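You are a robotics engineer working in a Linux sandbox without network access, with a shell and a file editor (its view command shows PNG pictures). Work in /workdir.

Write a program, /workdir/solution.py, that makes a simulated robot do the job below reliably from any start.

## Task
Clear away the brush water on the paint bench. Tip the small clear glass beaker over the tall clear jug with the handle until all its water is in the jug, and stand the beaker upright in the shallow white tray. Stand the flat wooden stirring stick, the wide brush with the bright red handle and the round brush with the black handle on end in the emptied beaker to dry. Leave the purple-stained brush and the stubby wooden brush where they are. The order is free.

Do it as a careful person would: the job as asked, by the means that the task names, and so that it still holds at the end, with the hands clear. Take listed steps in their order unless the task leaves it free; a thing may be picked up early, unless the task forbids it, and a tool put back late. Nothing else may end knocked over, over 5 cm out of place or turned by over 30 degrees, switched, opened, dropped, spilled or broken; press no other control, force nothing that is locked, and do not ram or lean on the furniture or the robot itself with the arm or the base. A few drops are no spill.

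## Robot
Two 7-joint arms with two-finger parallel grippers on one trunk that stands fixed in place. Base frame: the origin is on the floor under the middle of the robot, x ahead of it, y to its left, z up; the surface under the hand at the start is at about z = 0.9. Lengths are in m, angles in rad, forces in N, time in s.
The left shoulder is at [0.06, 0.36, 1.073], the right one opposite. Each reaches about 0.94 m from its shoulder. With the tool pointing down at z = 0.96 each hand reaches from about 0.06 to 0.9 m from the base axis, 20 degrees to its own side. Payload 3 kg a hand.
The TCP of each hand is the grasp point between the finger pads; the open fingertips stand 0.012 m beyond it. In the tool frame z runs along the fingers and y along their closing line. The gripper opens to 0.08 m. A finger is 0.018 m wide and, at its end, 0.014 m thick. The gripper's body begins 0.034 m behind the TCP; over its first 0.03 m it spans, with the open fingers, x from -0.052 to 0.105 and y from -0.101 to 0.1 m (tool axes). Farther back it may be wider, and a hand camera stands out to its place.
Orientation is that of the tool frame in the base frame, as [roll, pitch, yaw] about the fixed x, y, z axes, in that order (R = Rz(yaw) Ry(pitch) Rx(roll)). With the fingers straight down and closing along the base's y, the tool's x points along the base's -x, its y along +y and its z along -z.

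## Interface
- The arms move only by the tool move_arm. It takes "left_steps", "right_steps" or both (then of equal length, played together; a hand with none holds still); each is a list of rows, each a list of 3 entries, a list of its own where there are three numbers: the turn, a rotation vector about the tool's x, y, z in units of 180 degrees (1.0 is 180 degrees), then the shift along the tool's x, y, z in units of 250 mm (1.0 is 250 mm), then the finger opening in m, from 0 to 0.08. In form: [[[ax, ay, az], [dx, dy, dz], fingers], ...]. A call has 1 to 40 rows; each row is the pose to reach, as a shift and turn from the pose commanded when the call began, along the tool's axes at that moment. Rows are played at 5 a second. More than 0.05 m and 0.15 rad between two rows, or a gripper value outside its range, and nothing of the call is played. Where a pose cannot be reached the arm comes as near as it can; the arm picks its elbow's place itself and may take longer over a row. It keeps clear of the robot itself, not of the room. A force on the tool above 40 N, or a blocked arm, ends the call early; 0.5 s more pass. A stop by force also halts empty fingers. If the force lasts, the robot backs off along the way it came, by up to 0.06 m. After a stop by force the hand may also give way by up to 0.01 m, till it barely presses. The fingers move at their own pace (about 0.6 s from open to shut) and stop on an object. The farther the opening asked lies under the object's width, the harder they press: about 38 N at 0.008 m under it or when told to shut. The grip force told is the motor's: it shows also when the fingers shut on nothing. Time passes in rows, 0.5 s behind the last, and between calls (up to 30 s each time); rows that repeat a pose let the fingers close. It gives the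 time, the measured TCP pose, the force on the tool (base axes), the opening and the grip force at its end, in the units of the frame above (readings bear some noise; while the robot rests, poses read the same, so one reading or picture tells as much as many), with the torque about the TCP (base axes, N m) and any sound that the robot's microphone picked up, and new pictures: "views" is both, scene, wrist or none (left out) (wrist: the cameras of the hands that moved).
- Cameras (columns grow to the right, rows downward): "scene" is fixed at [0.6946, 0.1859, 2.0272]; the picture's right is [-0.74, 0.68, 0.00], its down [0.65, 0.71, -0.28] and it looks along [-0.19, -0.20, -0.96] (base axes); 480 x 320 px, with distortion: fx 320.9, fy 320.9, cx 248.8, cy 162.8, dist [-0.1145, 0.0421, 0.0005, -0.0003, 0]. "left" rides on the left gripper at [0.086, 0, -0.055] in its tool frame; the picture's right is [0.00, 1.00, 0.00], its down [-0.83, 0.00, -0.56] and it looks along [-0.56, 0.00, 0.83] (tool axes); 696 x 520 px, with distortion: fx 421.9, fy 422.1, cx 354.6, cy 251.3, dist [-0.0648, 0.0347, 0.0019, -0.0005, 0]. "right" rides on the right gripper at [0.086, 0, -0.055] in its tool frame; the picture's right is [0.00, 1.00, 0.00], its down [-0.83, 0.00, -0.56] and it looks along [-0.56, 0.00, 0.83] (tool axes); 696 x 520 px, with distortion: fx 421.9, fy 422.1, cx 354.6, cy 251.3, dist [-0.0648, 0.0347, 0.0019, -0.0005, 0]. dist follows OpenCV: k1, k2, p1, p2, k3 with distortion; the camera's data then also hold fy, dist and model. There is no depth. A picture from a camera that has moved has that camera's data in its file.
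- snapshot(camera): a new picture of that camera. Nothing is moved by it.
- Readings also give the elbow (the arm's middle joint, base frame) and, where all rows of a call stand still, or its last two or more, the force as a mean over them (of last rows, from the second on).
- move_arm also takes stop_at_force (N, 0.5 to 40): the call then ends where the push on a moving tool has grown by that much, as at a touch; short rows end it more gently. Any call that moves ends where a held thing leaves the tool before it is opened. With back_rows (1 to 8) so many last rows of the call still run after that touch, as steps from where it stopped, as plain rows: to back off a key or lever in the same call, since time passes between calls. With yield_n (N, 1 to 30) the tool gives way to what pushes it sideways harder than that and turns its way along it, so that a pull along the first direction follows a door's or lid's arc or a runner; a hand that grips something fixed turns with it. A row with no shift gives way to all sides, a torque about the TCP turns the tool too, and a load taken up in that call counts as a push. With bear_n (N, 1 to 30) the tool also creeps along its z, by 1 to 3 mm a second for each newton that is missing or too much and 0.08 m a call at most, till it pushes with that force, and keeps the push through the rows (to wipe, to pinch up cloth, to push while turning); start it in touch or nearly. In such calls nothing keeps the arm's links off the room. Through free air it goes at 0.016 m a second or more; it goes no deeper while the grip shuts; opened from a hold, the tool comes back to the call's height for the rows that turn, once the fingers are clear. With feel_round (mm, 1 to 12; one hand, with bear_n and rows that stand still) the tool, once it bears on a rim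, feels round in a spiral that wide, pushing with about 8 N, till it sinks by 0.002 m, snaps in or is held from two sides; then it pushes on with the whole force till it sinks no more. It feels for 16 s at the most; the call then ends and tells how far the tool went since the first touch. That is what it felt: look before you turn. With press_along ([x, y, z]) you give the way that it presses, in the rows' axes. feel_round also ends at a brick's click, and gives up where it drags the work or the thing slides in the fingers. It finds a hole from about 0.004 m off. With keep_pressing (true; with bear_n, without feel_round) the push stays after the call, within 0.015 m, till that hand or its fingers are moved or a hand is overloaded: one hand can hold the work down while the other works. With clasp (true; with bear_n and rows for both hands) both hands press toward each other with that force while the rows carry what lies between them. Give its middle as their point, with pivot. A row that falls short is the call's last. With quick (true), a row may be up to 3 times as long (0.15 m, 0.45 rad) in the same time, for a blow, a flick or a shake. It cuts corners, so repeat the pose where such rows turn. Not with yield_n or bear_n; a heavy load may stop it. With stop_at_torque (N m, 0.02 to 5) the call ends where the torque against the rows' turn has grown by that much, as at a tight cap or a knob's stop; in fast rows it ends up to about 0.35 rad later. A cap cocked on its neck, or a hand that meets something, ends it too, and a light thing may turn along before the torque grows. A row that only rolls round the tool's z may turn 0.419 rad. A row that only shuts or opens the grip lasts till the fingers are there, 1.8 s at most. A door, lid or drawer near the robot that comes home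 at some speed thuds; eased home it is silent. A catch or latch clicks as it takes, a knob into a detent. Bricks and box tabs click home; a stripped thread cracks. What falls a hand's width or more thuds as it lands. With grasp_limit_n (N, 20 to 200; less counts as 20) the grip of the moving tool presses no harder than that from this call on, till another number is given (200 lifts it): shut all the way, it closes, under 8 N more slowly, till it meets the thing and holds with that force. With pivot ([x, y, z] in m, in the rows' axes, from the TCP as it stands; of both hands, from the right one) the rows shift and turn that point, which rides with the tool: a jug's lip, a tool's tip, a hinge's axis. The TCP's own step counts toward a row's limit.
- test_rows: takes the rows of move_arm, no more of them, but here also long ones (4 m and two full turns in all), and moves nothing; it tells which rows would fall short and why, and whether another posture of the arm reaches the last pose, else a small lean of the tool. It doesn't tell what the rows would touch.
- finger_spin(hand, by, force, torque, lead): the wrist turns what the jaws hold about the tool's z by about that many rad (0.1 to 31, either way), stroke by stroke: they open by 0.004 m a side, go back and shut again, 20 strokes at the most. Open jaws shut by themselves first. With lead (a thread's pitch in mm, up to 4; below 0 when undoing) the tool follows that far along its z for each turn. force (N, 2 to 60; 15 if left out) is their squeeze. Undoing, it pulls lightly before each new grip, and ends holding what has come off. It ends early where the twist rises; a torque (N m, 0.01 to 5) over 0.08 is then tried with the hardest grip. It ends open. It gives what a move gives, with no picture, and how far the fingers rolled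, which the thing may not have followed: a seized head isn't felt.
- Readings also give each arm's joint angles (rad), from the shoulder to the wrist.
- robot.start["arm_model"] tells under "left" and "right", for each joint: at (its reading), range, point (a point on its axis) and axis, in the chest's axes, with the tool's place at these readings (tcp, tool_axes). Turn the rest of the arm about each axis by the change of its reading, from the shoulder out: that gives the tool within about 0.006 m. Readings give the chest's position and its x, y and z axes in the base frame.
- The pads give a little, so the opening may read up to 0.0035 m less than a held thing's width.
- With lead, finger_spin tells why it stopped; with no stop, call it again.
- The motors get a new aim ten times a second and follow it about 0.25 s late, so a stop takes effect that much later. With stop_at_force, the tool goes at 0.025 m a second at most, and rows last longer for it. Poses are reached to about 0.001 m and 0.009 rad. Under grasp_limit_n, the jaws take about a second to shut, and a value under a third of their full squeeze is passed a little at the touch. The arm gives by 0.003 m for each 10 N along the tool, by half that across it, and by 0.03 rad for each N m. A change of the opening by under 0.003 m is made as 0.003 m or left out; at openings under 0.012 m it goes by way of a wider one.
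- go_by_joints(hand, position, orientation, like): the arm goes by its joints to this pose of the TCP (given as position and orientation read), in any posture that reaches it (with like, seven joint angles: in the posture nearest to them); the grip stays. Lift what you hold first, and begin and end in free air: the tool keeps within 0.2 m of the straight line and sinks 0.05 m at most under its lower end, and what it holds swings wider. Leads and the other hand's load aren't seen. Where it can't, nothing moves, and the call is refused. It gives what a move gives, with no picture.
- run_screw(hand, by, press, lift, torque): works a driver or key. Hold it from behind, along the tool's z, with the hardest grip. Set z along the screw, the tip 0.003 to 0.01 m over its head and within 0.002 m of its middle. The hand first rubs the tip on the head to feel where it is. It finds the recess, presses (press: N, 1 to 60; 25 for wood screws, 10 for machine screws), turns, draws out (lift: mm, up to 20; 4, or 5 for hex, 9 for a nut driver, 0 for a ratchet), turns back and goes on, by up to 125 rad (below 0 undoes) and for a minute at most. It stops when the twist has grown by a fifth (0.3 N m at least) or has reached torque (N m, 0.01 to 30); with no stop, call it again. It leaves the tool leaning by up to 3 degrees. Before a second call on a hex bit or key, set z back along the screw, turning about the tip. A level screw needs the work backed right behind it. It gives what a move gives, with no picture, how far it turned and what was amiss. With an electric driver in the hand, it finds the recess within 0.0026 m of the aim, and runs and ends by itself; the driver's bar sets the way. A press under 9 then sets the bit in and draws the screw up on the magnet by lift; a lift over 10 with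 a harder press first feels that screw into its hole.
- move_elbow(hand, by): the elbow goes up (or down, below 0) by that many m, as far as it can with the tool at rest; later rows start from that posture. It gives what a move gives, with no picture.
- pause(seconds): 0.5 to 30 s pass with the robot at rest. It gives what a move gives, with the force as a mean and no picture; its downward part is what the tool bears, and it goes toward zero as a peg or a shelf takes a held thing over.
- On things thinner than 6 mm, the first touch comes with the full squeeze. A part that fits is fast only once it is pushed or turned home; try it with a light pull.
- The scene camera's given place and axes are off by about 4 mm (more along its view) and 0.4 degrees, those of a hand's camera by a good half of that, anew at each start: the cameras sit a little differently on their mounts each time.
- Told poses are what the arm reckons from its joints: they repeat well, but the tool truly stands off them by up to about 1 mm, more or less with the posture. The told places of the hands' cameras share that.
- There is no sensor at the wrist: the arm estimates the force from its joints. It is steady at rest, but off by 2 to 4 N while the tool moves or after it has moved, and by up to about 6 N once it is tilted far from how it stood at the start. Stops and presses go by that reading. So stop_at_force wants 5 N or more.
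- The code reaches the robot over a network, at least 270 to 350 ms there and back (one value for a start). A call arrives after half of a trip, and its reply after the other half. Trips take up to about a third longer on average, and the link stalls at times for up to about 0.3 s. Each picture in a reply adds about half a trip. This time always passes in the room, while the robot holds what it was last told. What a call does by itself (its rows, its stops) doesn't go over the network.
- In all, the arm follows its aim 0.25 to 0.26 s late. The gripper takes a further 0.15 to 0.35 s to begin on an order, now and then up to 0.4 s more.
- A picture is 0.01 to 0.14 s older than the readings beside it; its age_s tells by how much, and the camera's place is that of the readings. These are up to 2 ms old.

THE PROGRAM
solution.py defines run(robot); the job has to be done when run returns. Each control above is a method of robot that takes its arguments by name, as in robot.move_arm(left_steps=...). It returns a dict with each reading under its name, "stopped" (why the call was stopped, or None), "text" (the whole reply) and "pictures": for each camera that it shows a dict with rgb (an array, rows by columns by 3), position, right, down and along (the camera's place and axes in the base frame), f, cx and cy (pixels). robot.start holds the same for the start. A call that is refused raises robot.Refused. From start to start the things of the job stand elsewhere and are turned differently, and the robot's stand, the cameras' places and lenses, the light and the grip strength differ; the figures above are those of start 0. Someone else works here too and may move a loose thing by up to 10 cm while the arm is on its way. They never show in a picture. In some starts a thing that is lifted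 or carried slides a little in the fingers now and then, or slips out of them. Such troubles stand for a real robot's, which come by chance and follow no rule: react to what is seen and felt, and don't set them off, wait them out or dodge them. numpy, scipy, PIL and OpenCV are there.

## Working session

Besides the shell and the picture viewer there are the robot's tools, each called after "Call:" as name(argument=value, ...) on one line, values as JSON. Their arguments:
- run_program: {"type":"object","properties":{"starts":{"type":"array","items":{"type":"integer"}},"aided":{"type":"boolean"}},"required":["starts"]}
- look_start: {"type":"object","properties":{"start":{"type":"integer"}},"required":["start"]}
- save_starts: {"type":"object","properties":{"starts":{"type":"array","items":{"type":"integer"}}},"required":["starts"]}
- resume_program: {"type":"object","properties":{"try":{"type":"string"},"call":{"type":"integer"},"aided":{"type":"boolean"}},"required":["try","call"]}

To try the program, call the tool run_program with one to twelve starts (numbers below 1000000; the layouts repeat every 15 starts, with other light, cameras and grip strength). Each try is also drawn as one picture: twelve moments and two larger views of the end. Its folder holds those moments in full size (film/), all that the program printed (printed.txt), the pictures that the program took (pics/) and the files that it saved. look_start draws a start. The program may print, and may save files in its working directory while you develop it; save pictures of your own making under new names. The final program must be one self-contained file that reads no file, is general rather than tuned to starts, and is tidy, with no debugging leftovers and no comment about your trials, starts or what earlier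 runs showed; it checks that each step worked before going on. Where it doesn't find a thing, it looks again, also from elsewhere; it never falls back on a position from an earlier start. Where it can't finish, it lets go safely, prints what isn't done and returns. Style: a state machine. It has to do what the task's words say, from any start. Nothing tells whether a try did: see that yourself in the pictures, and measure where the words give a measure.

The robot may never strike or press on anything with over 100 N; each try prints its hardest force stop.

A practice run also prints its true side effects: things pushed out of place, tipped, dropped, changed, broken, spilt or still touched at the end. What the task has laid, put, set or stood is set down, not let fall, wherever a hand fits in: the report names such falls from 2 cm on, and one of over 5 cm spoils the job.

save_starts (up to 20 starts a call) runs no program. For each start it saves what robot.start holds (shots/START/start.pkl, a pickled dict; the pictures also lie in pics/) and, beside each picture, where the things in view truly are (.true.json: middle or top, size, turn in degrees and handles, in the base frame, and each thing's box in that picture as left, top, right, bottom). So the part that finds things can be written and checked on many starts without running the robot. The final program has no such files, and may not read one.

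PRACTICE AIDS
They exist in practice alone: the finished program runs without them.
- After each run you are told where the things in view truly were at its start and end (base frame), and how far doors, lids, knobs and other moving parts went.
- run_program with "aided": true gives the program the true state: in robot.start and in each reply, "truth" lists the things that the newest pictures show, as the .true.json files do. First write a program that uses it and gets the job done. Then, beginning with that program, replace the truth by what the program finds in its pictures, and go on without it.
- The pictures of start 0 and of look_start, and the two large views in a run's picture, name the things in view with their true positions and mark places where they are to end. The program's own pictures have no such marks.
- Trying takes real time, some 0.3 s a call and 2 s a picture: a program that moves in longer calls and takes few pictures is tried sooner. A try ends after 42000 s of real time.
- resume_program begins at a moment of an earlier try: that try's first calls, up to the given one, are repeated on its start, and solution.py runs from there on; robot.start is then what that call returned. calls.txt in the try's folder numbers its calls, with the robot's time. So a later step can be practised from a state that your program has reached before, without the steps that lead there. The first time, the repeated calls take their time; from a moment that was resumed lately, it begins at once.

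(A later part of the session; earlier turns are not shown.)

View /workdir/work/wr0.png

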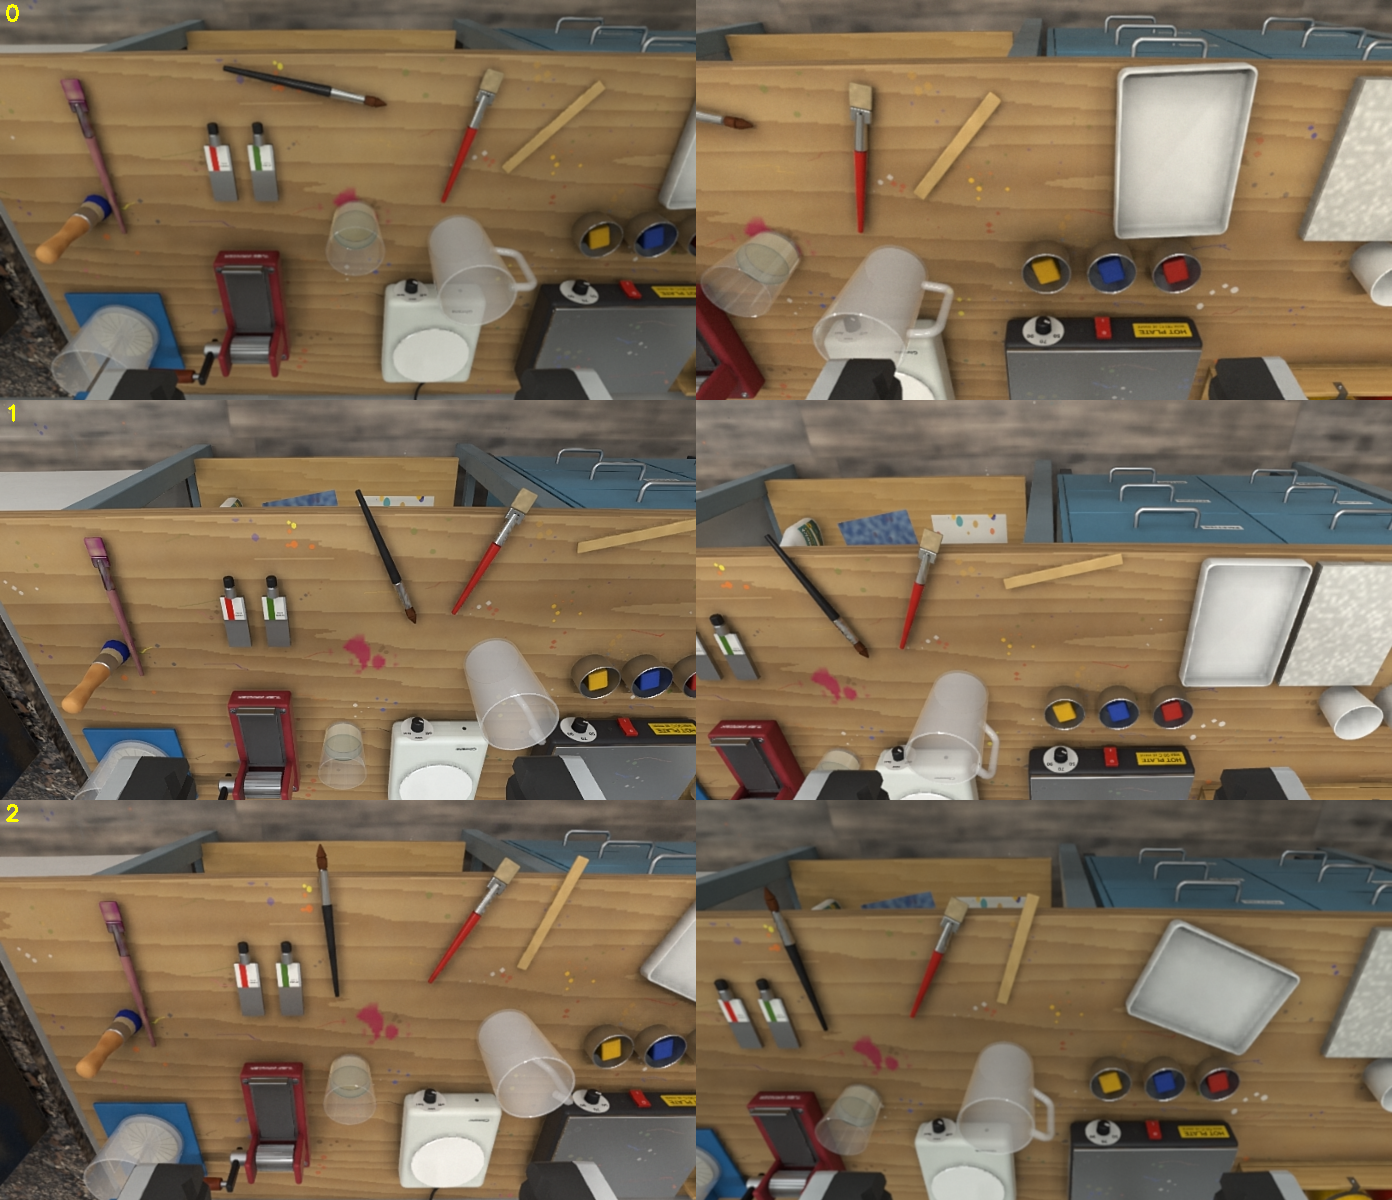

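View /workdir/work/wr0b.png

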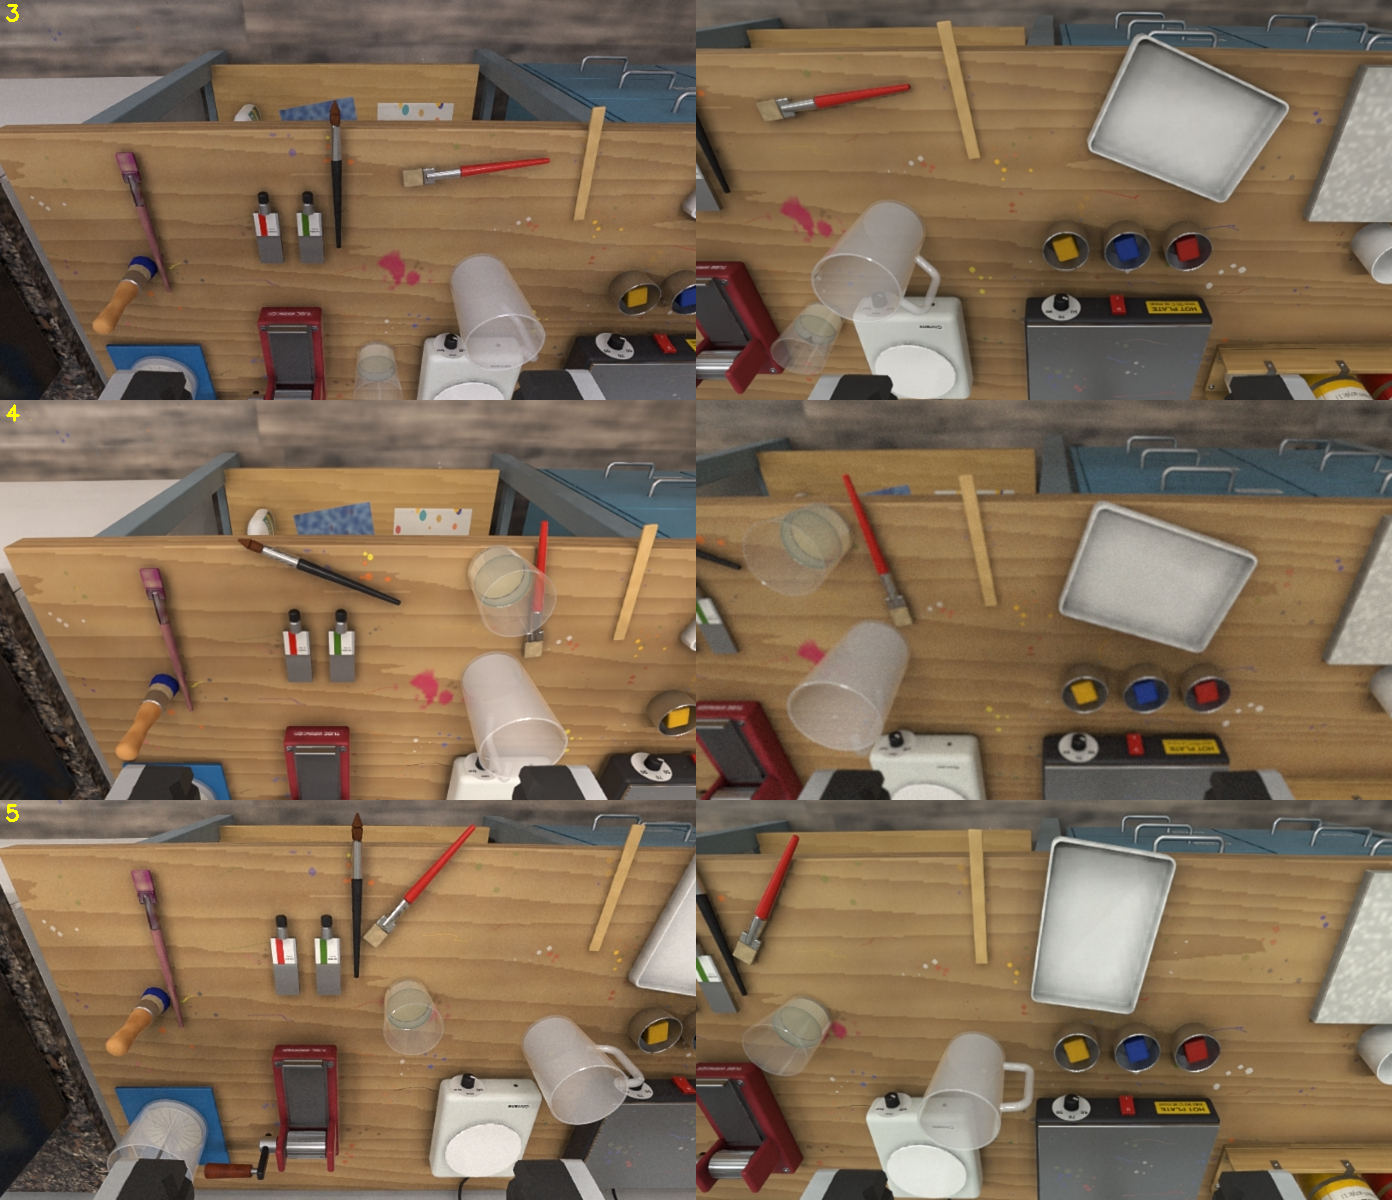

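View /workdir/work/wr1.png

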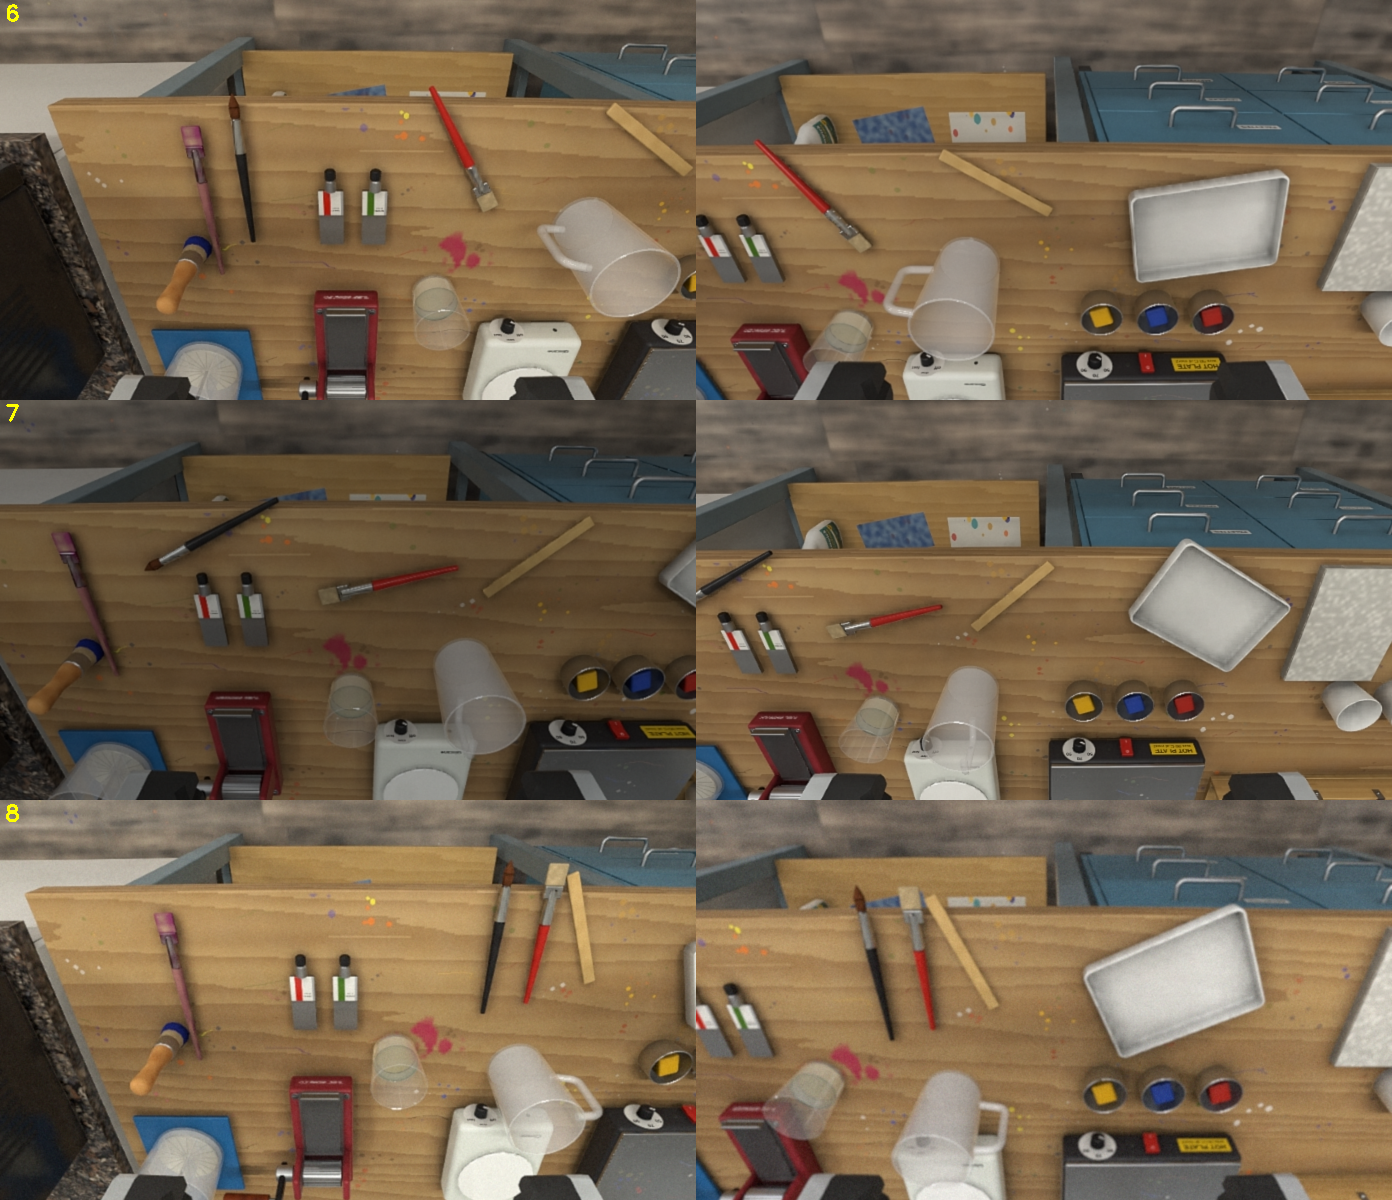

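View /workdir/work/wr1b.png

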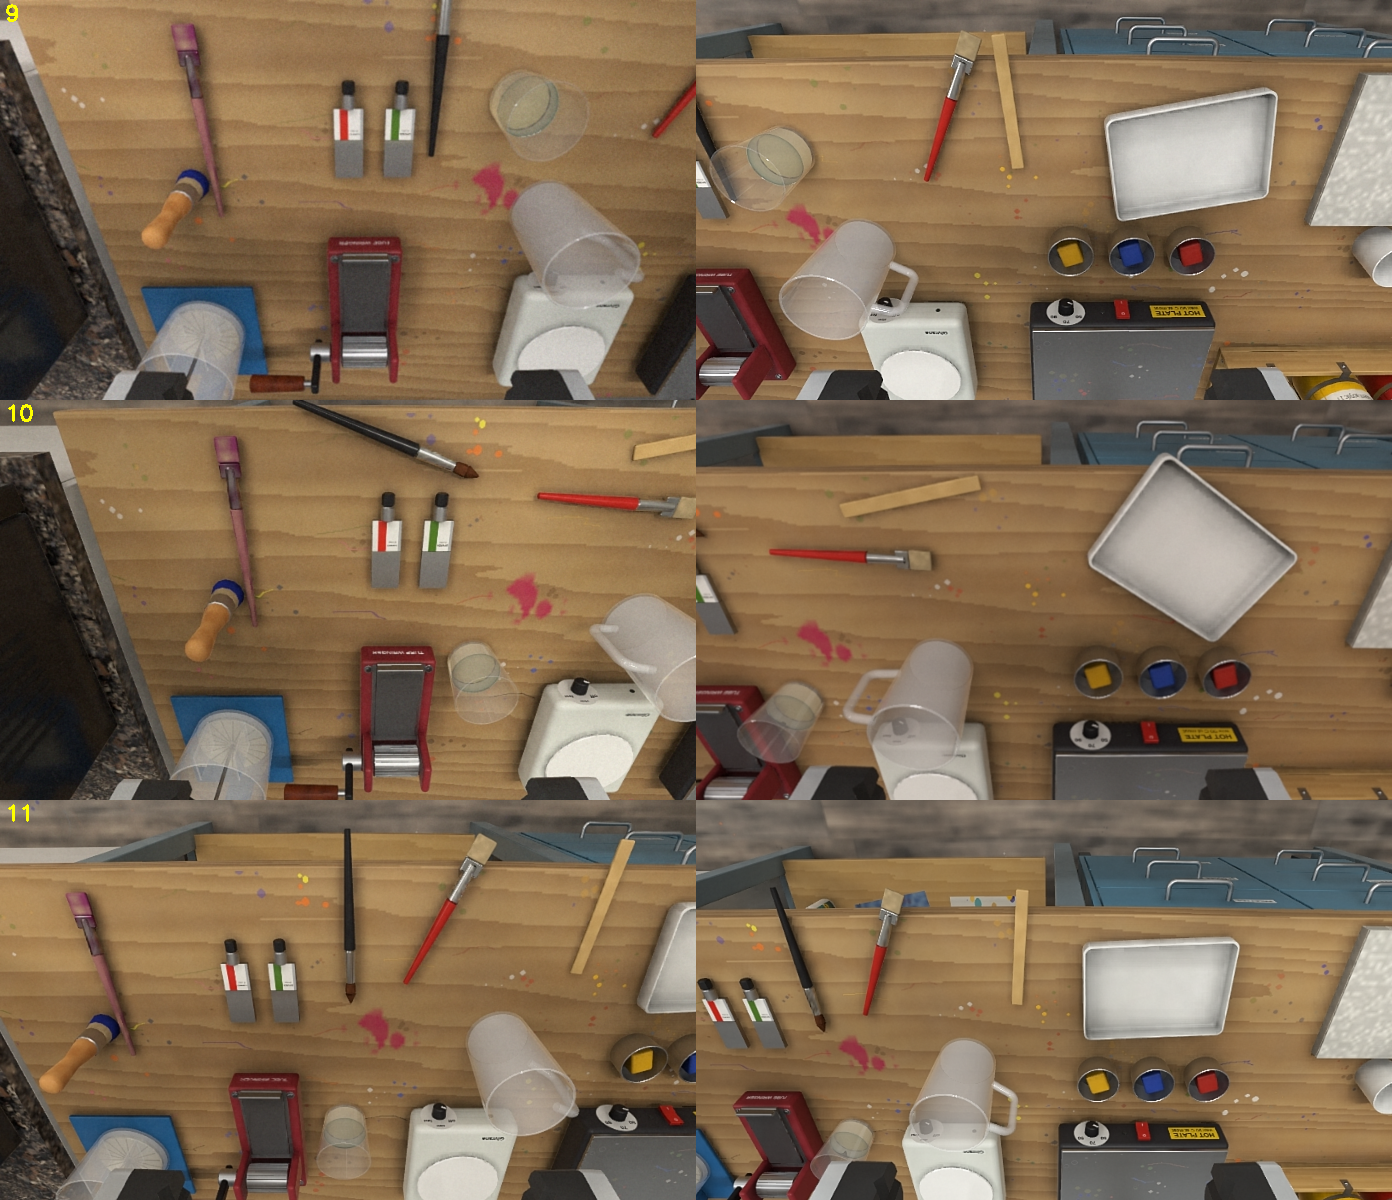

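View /workdir/work/wr2.png

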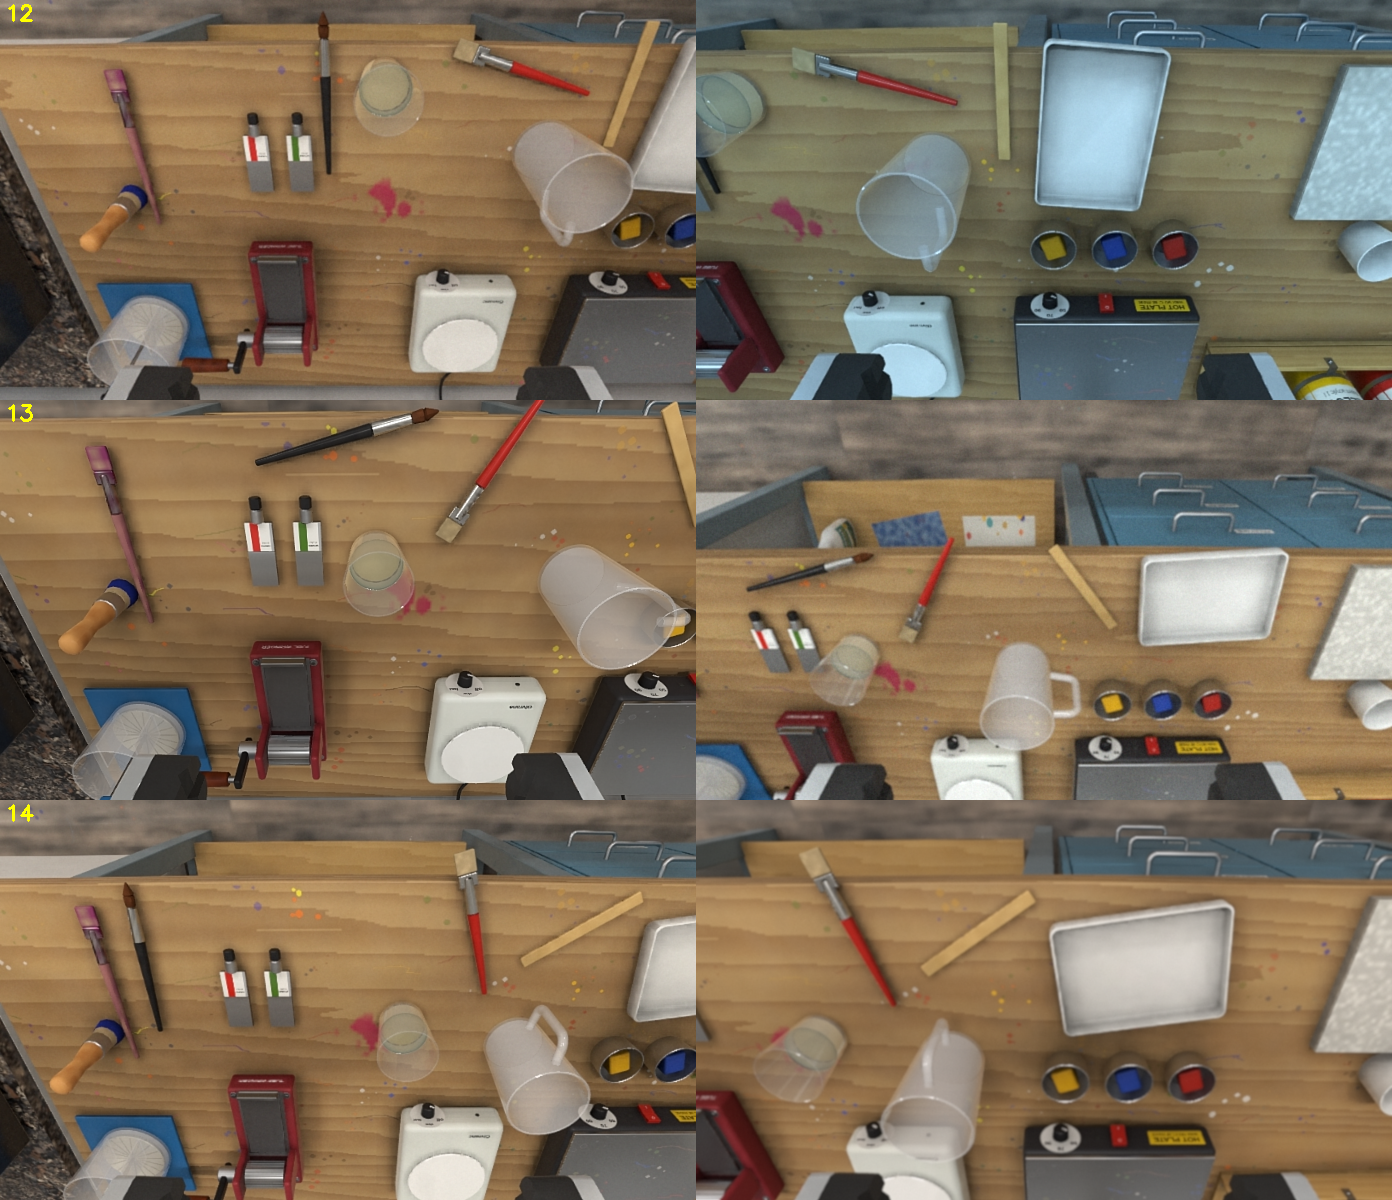

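```bash
mkdir -p /workdir/dev && cd /workdir/dev && cat > xlib.py <<'EOF'
import numpy as np, cv2, pickle, math, time
from scipy.spatial.transform import Rotation as Rot
def rv(v): return Rot.from_rotvec(v).as_matrix()
def logR(R): return Rot.from_matrix(R).as_rotvec()
def unit(v):
    v=np.asarray(v,float); return v/np.linalg.norm(v)
def frame(z,x):
    z=unit(z); x=np.asarray(x,float); x=unit(x-z*(x@z)); return np.column_stack([x,np.cross(z,x),z])
DOWN=frame([0,0,-1],[-1,0,0])
CAMP=np.array([0.086,0,-0.055]); CAMA=np.array([-0.5627,0,0.8266])
def lookpose(eye,target,xhint=(-1,0,0)):
    a=unit(np.array(target,float)-eye); F=frame(a,xhint)
    Ct=frame(CAMA,[1,0,0]); R=F@Ct.T
    return R,np.array(eye,float)-R@CAMP
class X:
    def __init__(s,robot):
        s.r=robot; s.last=robot.start; s.cmd={}; s.w={}; s.pics=[]
        for h in('left','right'): s.cmd[h]=s.meas(h); s.w[h]=0.08
    def meas(s,h):
        return Rot.from_euler('xyz',s.last[h+'_orientation']).as_matrix(),np.array(s.last[h+'_position'])
    def rows(s,h,poses,w,step=0.04,turn=0.12):
        R0,p0=s.cmd[h]; out=[];Ra,pa=R0,p0
        for Rb,pb in poses:
            d=logR(Ra.T@Rb); n=max(1,int(math.ceil(max(np.linalg.norm(pb-pa)/step,np.linalg.norm(d)/turn))))
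            for k in range(1,n+1): out.append((Ra@rv(d*k/n),pa+(pb-pa)*k/n))
            Ra,pa=Rb,pb
        return out
    def enc(s,h,seq,w):
        R0,p0=s.cmd[h]
        return [[(logR(R0.T@R)/np.pi).tolist(),(R0.T@(p-p0)/0.25).tolist(),float(w)] for R,p in seq]
    def go(s,h,poses,w=None,step=0.04,turn=0.12,hold=0,say=True,**kw):
        if isinstance(poses,tuple): poses=[poses]
        if w is not None: s.w[h]=w
        seq=s.rows(h,poses,s.w[h],step,turn); seq+= [seq[-1]]*hold
        for i in range(0,len(seq),40):
            part=seq[i:i+40]
            s.last=s.r.move_arm(**{h+'_steps':s.enc(h,part,s.w[h])},**kw)
            s.cmd[h]=part[-1]
            R,p=s.meas(h); e=p-part[-1][1]; a=logR(R@part[-1][0].T)
            if say: print(h,'t',s.last['time'],'p',p,'err',np.round(e*1000,1),np.round(a,3),'w',s.last[h+'_gripper_width'],'gf',s.last[h+'_finger_force'],'F',s.last[h+'_contact_force'],'q',s.last[h+'_joint angles'],'stop',s.last['stopped'])
            if s.last['stopped'] or np.linalg.norm(e)>0.008 or np.linalg.norm(a)>0.05:
                print('  TEXT',s.last['text'][:400]); s.cmd[h]=(R,p); break
        return s.last
    def grip(s,h,w,n=4,**kw): return s.go(h,s.cmd[h],w=w,hold=n-1,**kw)
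    def snap(s,c,tag=''):
        r=s.r.snapshot(camera=c); p=dict(r['pictures'][c]); p['tag']=tag; p['cam']=c; p['truth']=r.get('truth')
        for h in('left','right'): p[h+'_pose']=s.meas(h); p[h+'_w']=s.last[h+'_gripper_width']
        s.pics.append(p); return r
    def save(s,name='pics.pkl'): pickle.dump(s.pics,open(name,'wb'))
def truth(r,name):
    for t in r['truth']:
        if t['name']==name: return t
EOF
cat > e1.py <<'EOF'
def run(robot):
    import os
    print(os.getcwd(), os.listdir('.'), os.path.exists('/workdir/dev'))
    print([m for m in dir(robot) if not m.startswith('_')])
    print(robot.start['truth'])
    x=X(robot)
    b=np.array(truth(robot.start,'glue size beaker')['centre']); j=np.array(truth(robot.start,'water jug')['centre'])
    r=robot.test_rows(right_steps=[[[0,0,0],[-1,0,0.5],0.08],[[0,0,0],[-3,0,0.5],0.08]]); print(r)
    r=robot.test_rows(right_steps=[[[0,0,0],[-1,0,0.5],0.08]]); print(r)
    x.go('left',(DOWN,np.array([0.45,0.3,1.3])))
    x.go('right',lookpose(b+[0,0,0.27],b)); r=x.snap('right','top'); print(r['text']); print(r.keys())
    x.go('right',lookpose(b+[-0.15,0,0.17],b)); x.snap('right','side1')
    x.go('right',lookpose(j+[-0.05,0,0.3],j)); x.snap('right','jug')
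    x.go('right',lookpose(np.array([0.5,-0.33,1.1]),[0.51,-0.33,0.9])); x.snap('right','round')
    x.go('right',lookpose(np.array([0.52,-0.09,1.1]),[0.57,-0.09,0.9])); x.snap('right','wide')
    print(x.last['text'])
    # hand seen from the other hand
    x.go('right',(DOWN,np.array([0.5,-0.2,1.15])),w=0.03)
    x.go('left',lookpose(np.array([0.5,0.15,1.22]),[0.5,-0.2,1.22],(0,0,-1))); x.snap('left','hand side')
    x.go('right',(rv([0,0,np.pi/2])@DOWN,np.array([0.5,-0.2,1.15])),w=0.03); x.snap('left','hand front')
    x.save()
EOF
cat xlib.py e1.py > ../solution.py
```

```text
(no output)
```

Call:
run_program(starts=[0], aided=true)

```text
start 0: the program ran to its end; ended at 28 s after 18 calls; force stops 0; side effects: none; picture: runs/002_start0/film.png
truly, at the start (base frame, m): glue size beaker middle [0.705, -0.27, 0.945], turned 8.0 degrees; water jug middle [0.742, -0.091, 0.97], turned 90.0 degrees; white paint tray top [0.57, 0.251, 0.903], turned -177.0 degrees; stirring stick middle [0.563, -0.005, 0.902], turned 139.0 degrees; size beaker top [0.705, -0.27, 0.904], turned 8.0 degrees; wide wash brush middle [0.58, -0.118, 0.907], turned 166.0 degrees; big round brush middle [0.508, -0.331, 0.907], turned 77.0 degrees; paint tray middle [0.57, 0.251, 0.912], turned -177.0 degrees
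truly, at the end (base frame, m): glue size beaker middle [0.705, -0.27, 0.945], turned 8.0 degrees; water jug middle [0.742, -0.091, 0.97], turned 90.0 degrees; white paint tray top [0.57, 0.251, 0.903], turned -177.0 degrees; stirring stick middle [0.563, -0.005, 0.902], turned 139.0 degrees; size beaker top [0.705, -0.27, 0.904], turned 8.0 degrees; wide wash brush middle [0.58, -0.118, 0.907], turned 166.0 degrees; big round brush middle [0.508, -0.331, 0.907], turned 77.0 degrees; nearly spent green tube middle [0.612, -0.4, 0.908], turned -90.0 degrees; nearly spent red tube middle [0.612, -0.46, 0.908], turned -90.0 degrees; stirrer speed dial middle [0.81, -0.18, 0.933], turned to 0.0 degrees (shut 0.0, open 120.0); paint tray middle [0.57, 0.251, 0.912], turned -177.0 degrees; yellow wax tin middle [0.72, 0.1, 0.918], turned -180.0 degrees; blue wax tin middle [0.72, 0.185, 0.918], turned -180.0 degrees; tube wringer sled middle [0.819, -0.44, 0.945], slid to 0.0 (shut 0.0, open 0.075); wax warmer dial middle [0.81, 0.095, 0.937], turned to 0.0 degrees (shut 0.0, open 120.0)
truly, parts that move: stirrer speed dial turns from 0 (shut) to 120 (open) degrees: 0 at the start, 0 to 0 on the way, 0 at the end; tube wringer sled slides from 0 (shut) to 75 (open) mm: 0 at the start, 0 to 0 on the way, 0 at the end; tube wringer roller turns from 0 (shut) to 200 (open) degrees: 0 at the start, 0 to 0 on the way, 0 at the end; tube wringer crank turns from 0 (shut) to 720 (open) degrees: 0 at the start, 0 to 0 on the way, 0 at the end; wax warmer dial turns from 0 (shut) to 120 (open) degrees: 0 at the start, 0 to 0 on the way, 0 at the end; wax warmer switch turns from -7 (shut) to 7 (open) degrees: -7 at the start, -7 to -7 on the way, -7 at the end
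, 'truth', 'pictures'])
right t 8.1 p [ 0.6468 -0.2702  1.0722] err [-0.4 -0.2  1. ] [-0.004  0.     0.001] w 0.08 gf 0.0 F [-0.3, 1.1, -0.6] q [0.11, 0.073, 0.049, 2.007, -0.031, 0.939, 0.173] stop None
right t 11.1 p [ 0.7151 -0.1476  1.1486] err [-31.9 -56.6 -35.4] [-0.002 -0.175 -0.006] w 0.08 gf 0.0 F [-0.2, 1.2, -0.4] q [0.248, 0.84, 0.112, 0.56, 0.0, 1.99, 0.339] stop None
  TEXT time: 11.1
left_position: [0.4497, 0.2998, 1.3001]
left_orientation: [3.142, 0.0, 3.14]
left_contact_force: [-0.1, 1.7, -1.0]
left_torque: [-0.39, 0.02, 0.01]
left_gripper_width: 0.08
left_finger_force: 0.0
left_joint angles: [0.264, -0.469, -0.079, 1.953, -0.037, 1.656, 0.188]
left_elbow: [-0.006, 0.3848, 1.3919]
right_position: [0.7151, -0.1476, 1.1486]
right_orientation: [-3.14, -0.258, 3.135]

right t 14.3 p [ 0.545  -0.3298  1.0085] err [0.2 0.2 0.2] [ 0.001 -0.004  0.005] w 0.08 gf 0.0 F [0.0, 1.9, -1.4] q [0.016, 0.215, 0.037, 1.913, 0.019, 1.559, 0.045] stop None
right t 17.1 p [ 0.5818 -0.0899  1.0187] err [0.1 0.1 0. ] [-0.005  0.001 -0.001] w 0.08 gf 0.0 F [-0.7, 0.8, -1.0] q [0.262, 0.368, 0.195, 1.674, 0.08, 1.429, 0.433] stop None
time: 17.1
left_position: [0.4497, 0.2993, 1.3]
left_orientation: [3.142, 0.0, 3.14]
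left_contact_force: [-0.7, 0.7, 0.0]
left_torque: [0.0, 0.01, 0.09]
left_gripper_width: 0.08
left_finger_force: 0.0
left_joint angles: [0.264, -0.469, -0.079, 1.953, -0.037, 1.656, 0.188]
left_elbow: [-0.0059, 0.384, 1.3922]
right_position: [0.5818, -0.0899, 1.0187]
right_orientation: [-3.136, -0.354, 3.139]
right_contact_force: [-0.7, 0.8, -1.0]
right_torque: [-0.19, -0.16, 0.05]
right_gripper_width: 0.08
right_finger_force: 0.0
right_joint angles: [0.262, 0.368, 0.195, 1.674, 0.08, 1.429, 0.433]
right_elbow: [0.2389, -0.2949, 1.3391]
right joints allow a turn about the tool's z of: [1.745, -4.189]
chest position: [-0.0001, -0.0003, 1.073]
chest axes: [[1.0, 0.0, 0.0001], [0.0, 1.0, 0.0002], [-0.0001, -0.0002, 1.0]]
right t 19.5 p [ 0.5004 -0.2011  1.1504] err [ 0.4 -1.1  0.4] [0.002 0.    0.002] w 0.0304 gf 0.2 F [0.2, 2.6, -0.4] q [0.194, -0.291, 0.138, 2.178, 0.042, 1.251, 0.311] stop None
left t 23.4 p [0.4997 0.0555 1.2611] err [-0.3 -0.6  1. ] [-0.005 -0.004 -0.003] w 0.08 gf 0.1 F [1.4, 1.7, 3.2] q [1.005, -0.367, -0.536, 2.161, 0.836, 0.97, -1.496] stop None
right t 27.6 p [ 0.5005 -0.2008  1.1507] err [ 0.5 -0.8  0.7] [-0.002 -0.001  0.006] w 0.0304 gf 0.1 F [-0.6, 0.6, -1.0] q [0.37, -0.286, -0.021, 2.175, -0.009, 1.253, -1.222] stop None
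```

```bash
cd /workdir/runs/002_start0; ls . pics film; head -c 5000 printed.txt | cut -c1-900; cat calls.txt | cut -c1-150 | head -8
```

```text
.:
calls.txt
film
film.png
pics
pics.pkl
printed.txt
solution.py

film:
00_0s.png
01_0s.png
02_5s.png
03_5s.png
04_11s.png
05_11s.png
06_17s.png
07_17s.png
08_23s.png
09_23s.png
10_28s.png
11_28s.png

pics:
000_left.json
000_left.png
000_right.json
000_right.png
000_scene.json
000_scene.png
006_right.json
006_right.png
008_right.json
008_right.png
011_right.json
011_right.png
013_right.json
013_right.png
016_right.json
016_right.png
020_left.json
020_left.png
022_left.json
022_left.png
/workdir/runs/002_start0 ['.link', 'solution.py', 'printed.txt', 'pics'] True
['Refused', 'start']
[{'name': 'glue size beaker', 'centre': [0.705, -0.27, 0.945], 'size': [0.08, 0.078, 0.09], 'yaw': 8.0, 'tilt': 0, 'foot_top_z': [0.9, 0.99]}, {'name': 'water jug', 'centre': [0.742, -0.091, 0.97], 'size': [0.145, 0.101, 0.14], 'yaw': 90.0, 'tilt': 0, 'foot_top_z': [0.9, 1.04], 'handles': [[0.741, -0.026, 0.98]]}, {'name': 'white paint tray', 'top': [0.57, 0.251, 0.903], 'size': [0.18, 0.12], 'yaw': -177.0}, {'name': 'stirring stick', 'centre': [0.563, -0.005, 0.902], 'size': [0.16, 0.016, 0.005], 'yaw': 139.0, 'tilt': 0, 'foot_top_z': [0.9, 0.905]}, {'name': 'size beaker', 'top': [0.705, -0.27, 0.904], 'size': [0.045, 0.045], 'yaw': 8.0}, {'name': 'wide wash brush', 'centre': [0.58, -0.118, 0.907], 'size': [0.19, 0.019, 0.015], 'yaw': 166.0, 'tilt': 0, 'foot_top_z': [0.9, 0.915]}, {'name': 'big round brush', 'centre': [0.508, -0.331, 0.907], 'size': [0.21, 0.014, 0.015], 'yaw': 77.0, 't
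{'stopped': None, 'text': 'right hand would fall short: row 2 (row 2: the arm is stretched; short by 0.488 m and 0.0 rad; no clear posture reaches the last pose from here)', 'right hand would fall short': 'row 2 (row 2: the arm is stretched; short by 0.488 m and 0.0 rad; no clear posture reaches the last pose from here)', 'truth': [{'name': 'glue size beaker', 'centre': [0.705, -0.27, 0.945], 'size': [0.08, 0.078, 0.09], 'yaw': 8.0, 'tilt': 0, 'foot_top_z': [0.9, 0.99]}, {'name': 'water jug', 'centre': [0.742, -0.091, 0.97], 'size': [0.145, 0.101, 0.14], 'yaw': 90.0, 'tilt': 0, 'foot_top_z': [0.9, 1.04], 'handles': [[0.741, -0.026, 0.98]]}, {'name': 'white paint tray', 'top': [0.57, 0.251, 0.903], 'size': [0.18, 0.12], 'yaw': -177.0}, {'name': 'stirring stick', 'centre': [0.563, -0.005, 0.902], 'size': [0.16, 0.016, 0.005], 'yaw': 139.0, 'tilt': 0, 'foot_top_z': [0.9, 0.905]}, {'name': '
{'stopped': None, 'text': 'every row is in reach', 'every row is in reach': '', 'truth': [{'name': 'glue size beaker', 'centre': [0.705, -0.27, 0.945], 'size': [0.08, 0.078, 0.09], 'yaw': 8.0, 'tilt': 0, 'foot_top_z': [0.9, 0.99]}, {'name': 'water jug', 'centre': [0.742, -0.091, 0.97], 'size': [0.145, 0.101, 0.14], 'yaw': 90.0, 'tilt': 0, 'foot_top_z': [0.9, 1.04], 'handles': [[0.741, -0.026, 0.98]]}, {'name': 'white paint tray', 'top': [0.57, 0.251, 0.903], 'size': [0.18, 0.12], 'yaw': -177.0}, {'name': 'stirring stick', 'centre': [0.563, -0.005, 0.902], 'size': [0.16, 0.016, 0.005], 'yaw': 139.0, 'tilt': 0, 'foot_top_z': [0.9, 0.905]}, {'name': 'size beaker', 'top': [0.705, -0.27, 0.904], 'size': [0.045, 0.045], 'yaw': 8.0}, {'name': 'wide wash brush', 'centre': [0.58, -0.118, 0.907], 'size': [0.19, 0.019, 0.015], 'yaw': 166.0, 'tilt': 0, 'foot_top_z': [0.9, 0.915]}, {'name': 'big roun
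left t 2.5 p [0.4496 0.3001 1.2999] err [-0.4  0.1 -0.1] [-0.004  0.    -0.002] w 0.08 gf 0.0 F [-0.1, 0.4, -0.7] q [0.264, -0.473, -0.082, 1.957, -0.033, 1.655, 0.187] stop None
right t 5.3 p [ 0.6769 -0.2709  1.1895] err [-68.2  -0.9  68.4] [ 0.002 -0.146  0.002] w 0.08 gf 0.1 F [0.2, 3.0, 0.0] q [0.101, 0.822, 0.058, 0.469, 0.031, 2.299, 0.164] stop None
  TEXT time: 5.3
left_position: [0.4499, 0.2998, 1.2999]
left_orientation: [3.142, 0.0, 3.14]
left_contact_force: [-0.1, 1.6, -0.7]
left_torque: [-0.23, 0.18, -0.11]
left_gripper_width: 0.08
left_finger_force: 0.1
left_joint angles: [0.264, -0.471, -0.079, 1.955, -0.037, 1.656, 0.188]
left_elbow: [-0.0061, 0.3849, 1.3919]
right_position: [0.6769, -0.2709, 1.1895]
right_orientation: [3.14, -0.452, -3.139]
taken
dict_keys(['stopped', 'text', 'taken', 'truth', 'pictures'])
right t 8.1 p [ 0.6468 -0.2702  1.0722] err [-0.4 -0.2  1. ] [-0.004  0.     0.001] w 0.08 gf 0.0 F [-0.3, 1.1, -0.6] q [0.11, 0.073, 0.049, 2.007, -0.031, 0.939, 0.173] stop None
right t 11.1 p [ 0.7151 -0.1476  1.1486] err [-31.9 -56.6 -35.4] [-0.002 -0.175 -0.006] w 0.08 gf 0.0 F [-0.2, 1.2, -0.4] q [0.248, 0.84, 0.112, 0.56, 0.0, 1.99, 0.339] stop None
  TEXT time: 11.1
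left_
1 0.2 s test_rows
2 0.6 s test_rows
3 2.5 s move_arm
4 5.3 s move_arm
5 5.7 s snapshot
6 8.1 s move_arm
7 8.5 s snapshot
8 11.1 s move_arm
```

```bash
cd /workdir/runs/002_start0; python3 -c "
import cv2,numpy as np
f=['006_right','008_right','013_right','016_right','020_left','022_left']
ims=[cv2.imread('pics/'+a+'.png') for a in f]
cv2.imwrite('/workdir/work/a.png',np.vstack([np.hstack(ims[i*2:i*2+2]) for i in range(3)]))
"
```

```text
(no output)
```

View /workdir/work/a.png

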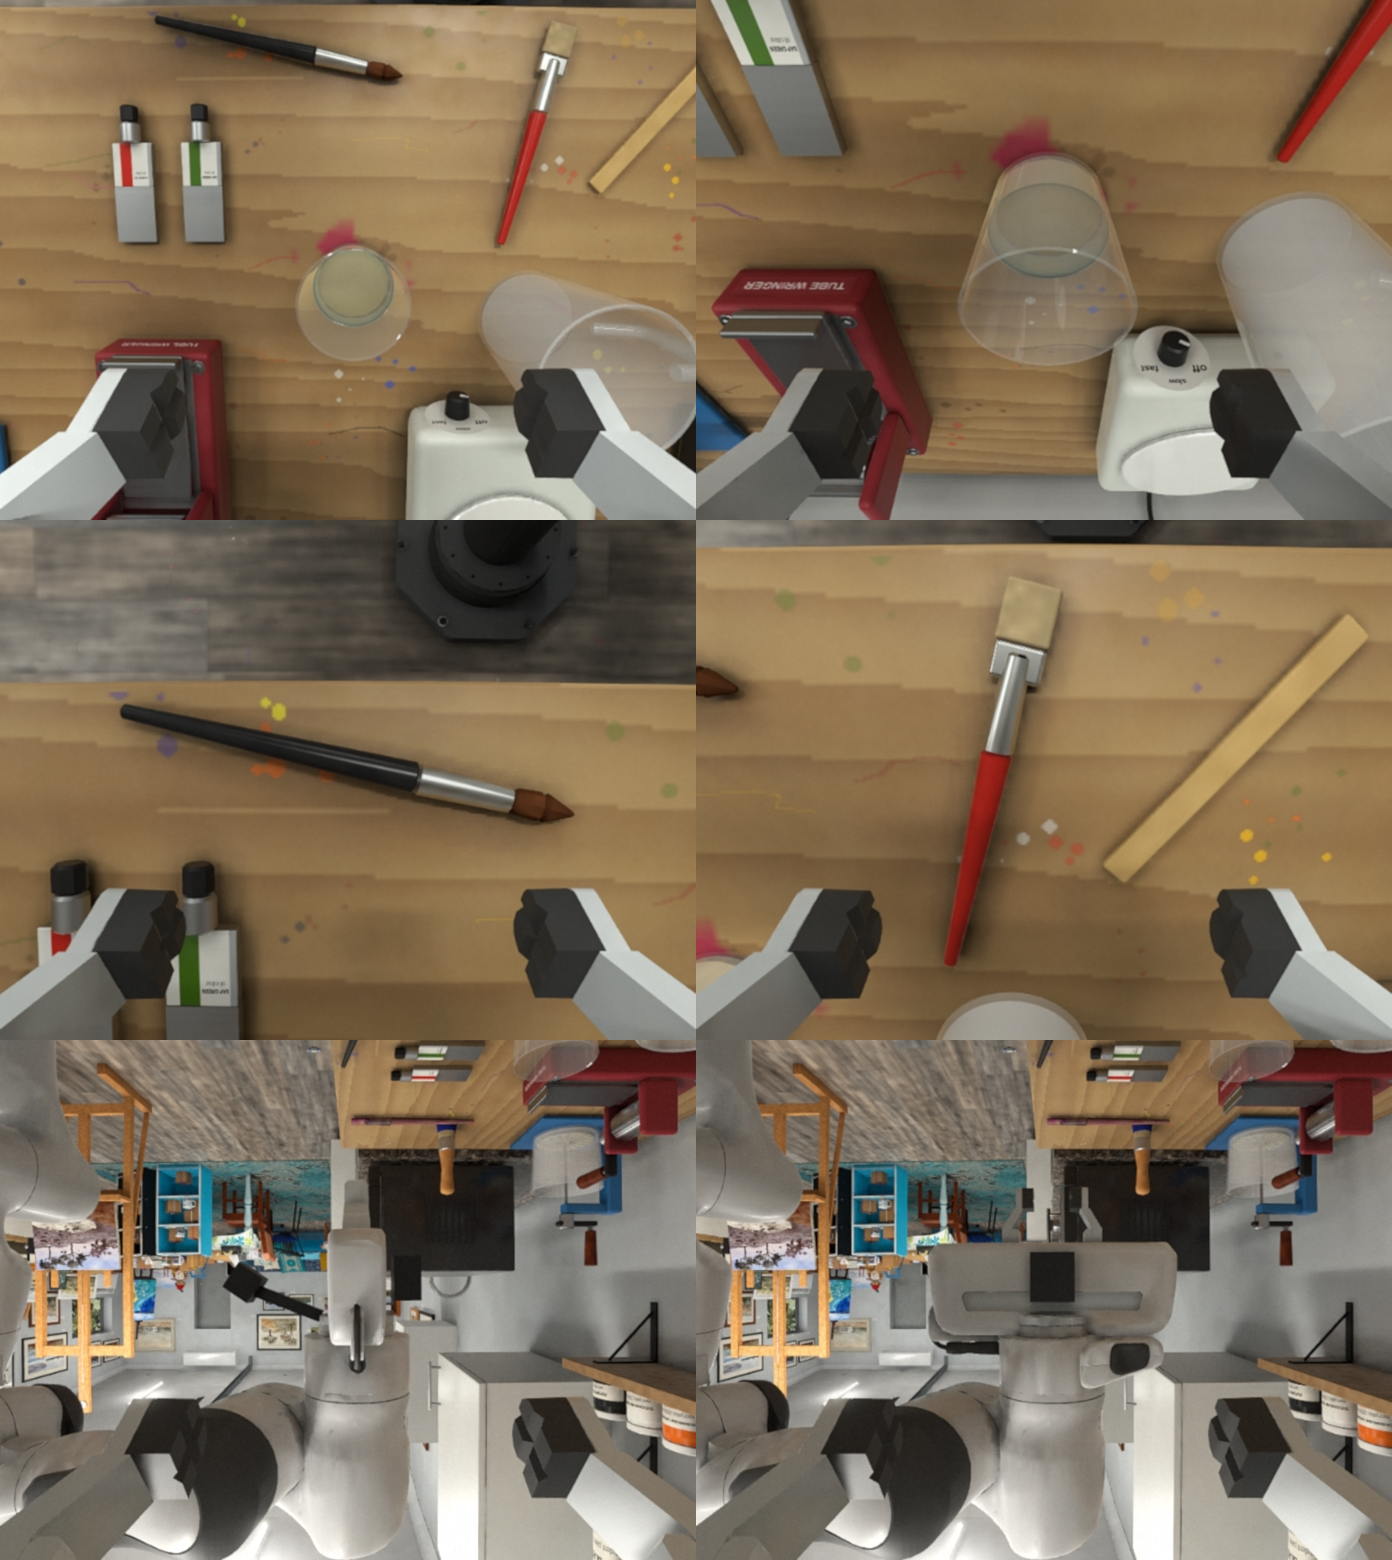

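```bash
cd /workdir/dev && cat > cam.py <<'EOF'
import numpy as np, cv2, pickle, json
def proj(c,P):
    P=np.asarray(P,float)-np.array(c['position']); x=P@np.array(c['right']); y=P@np.array(c['down']); z=P@np.array(c['along'])
    x=x/z;y=y/z;k1,k2,p1,p2,k3=c['dist'];r2=x*x+y*y;g=1+k1*r2+k2*r2*r2+k3*r2**3
    return np.stack([c['f']*(x*g+2*p1*x*y+p2*(r2+2*x*x))+c['cx'],c['fy']*(y*g+p1*(r2+2*y*y)+2*p2*x*y)+c['cy']],-1)
def ortho(c,cen,yaw,L,W,res,z):
    u=np.array([np.cos(yaw),np.sin(yaw),0]);v=np.array([-u[1],u[0],0])
    a=np.arange(-L/2,L/2,res);b=np.arange(-W/2,W/2,res)
    P=np.array([cen[0],cen[1],z])+a[None,:,None]*u+b[:,None,None]*v
    uv=proj(c,P).astype(np.float32); return cv2.remap(c['rgb'],uv[...,0],uv[...,1],cv2.INTER_CUBIC)
def circ(cx,cy,z,r,n=40):
    t=np.linspace(0,2*np.pi,n,endpoint=False); return np.stack([cx+r*np.cos(t),cy+r*np.sin(t),z+0*t],-1)
def save(name,rgb): cv2.imwrite('/workdir/work/'+name,np.ascontiguousarray(rgb[...,::-1]))
def zoom(c,pts,box,s=3,cols=None):
    x0,y0,x1,y1=box; im=cv2.resize(c['rgb'][y0:y1,x0:x1],None,fx=s,fy=s,interpolation=cv2.INTER_CUBIC)
    for i,P in enumerate(pts):
        for u in proj(c,P): cv2.circle(im,(int(round((u[0]-x0+.5)*s-.5)),int(round((u[1]-y0+.5)*s-.5))),1,[(255,0,0),(0,0,255),(0,160,0),(255,0,255)][i%4],-1)
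    return im
EOF
python3 -c "
from cam import *
P=pickle.load(open('../runs/002_start0/pics.pkl','rb'))
b=[circ(.705,-.27,.99,.038),circ(.705,-.27,.9,.029)]
j=[circ(.742,-.113,1.04,.05),circ(.742,-.113,.9,.04)]
a=zoom(P[1],b,(245,135,465,385),3); c=zoom(P[2],j,(245,135,465,385),3)
r1=ortho(P[3],(.508,-.331),np.radians(77),.264,.04,.0002,.907);r2=ortho(P[4],(.58,-.118),np.radians(166),.264,.04,.0002,.907);r3=ortho(P[4],(.563,-.005),np.radians(139),.264,.04,.0002,.905)
for r in (r1,r2,r3):
    for k in range(-13,14): cv2.line(r,(660+50*k,0),(660+50*k,20 if k%5 else 40),(0,0,255),1)
save('a.png',np.vstack([np.hstack([a,c]),r1[:,:1320],r2[:,:1320],r3[:,:1320]]))
"
```

```text
(no output)
```

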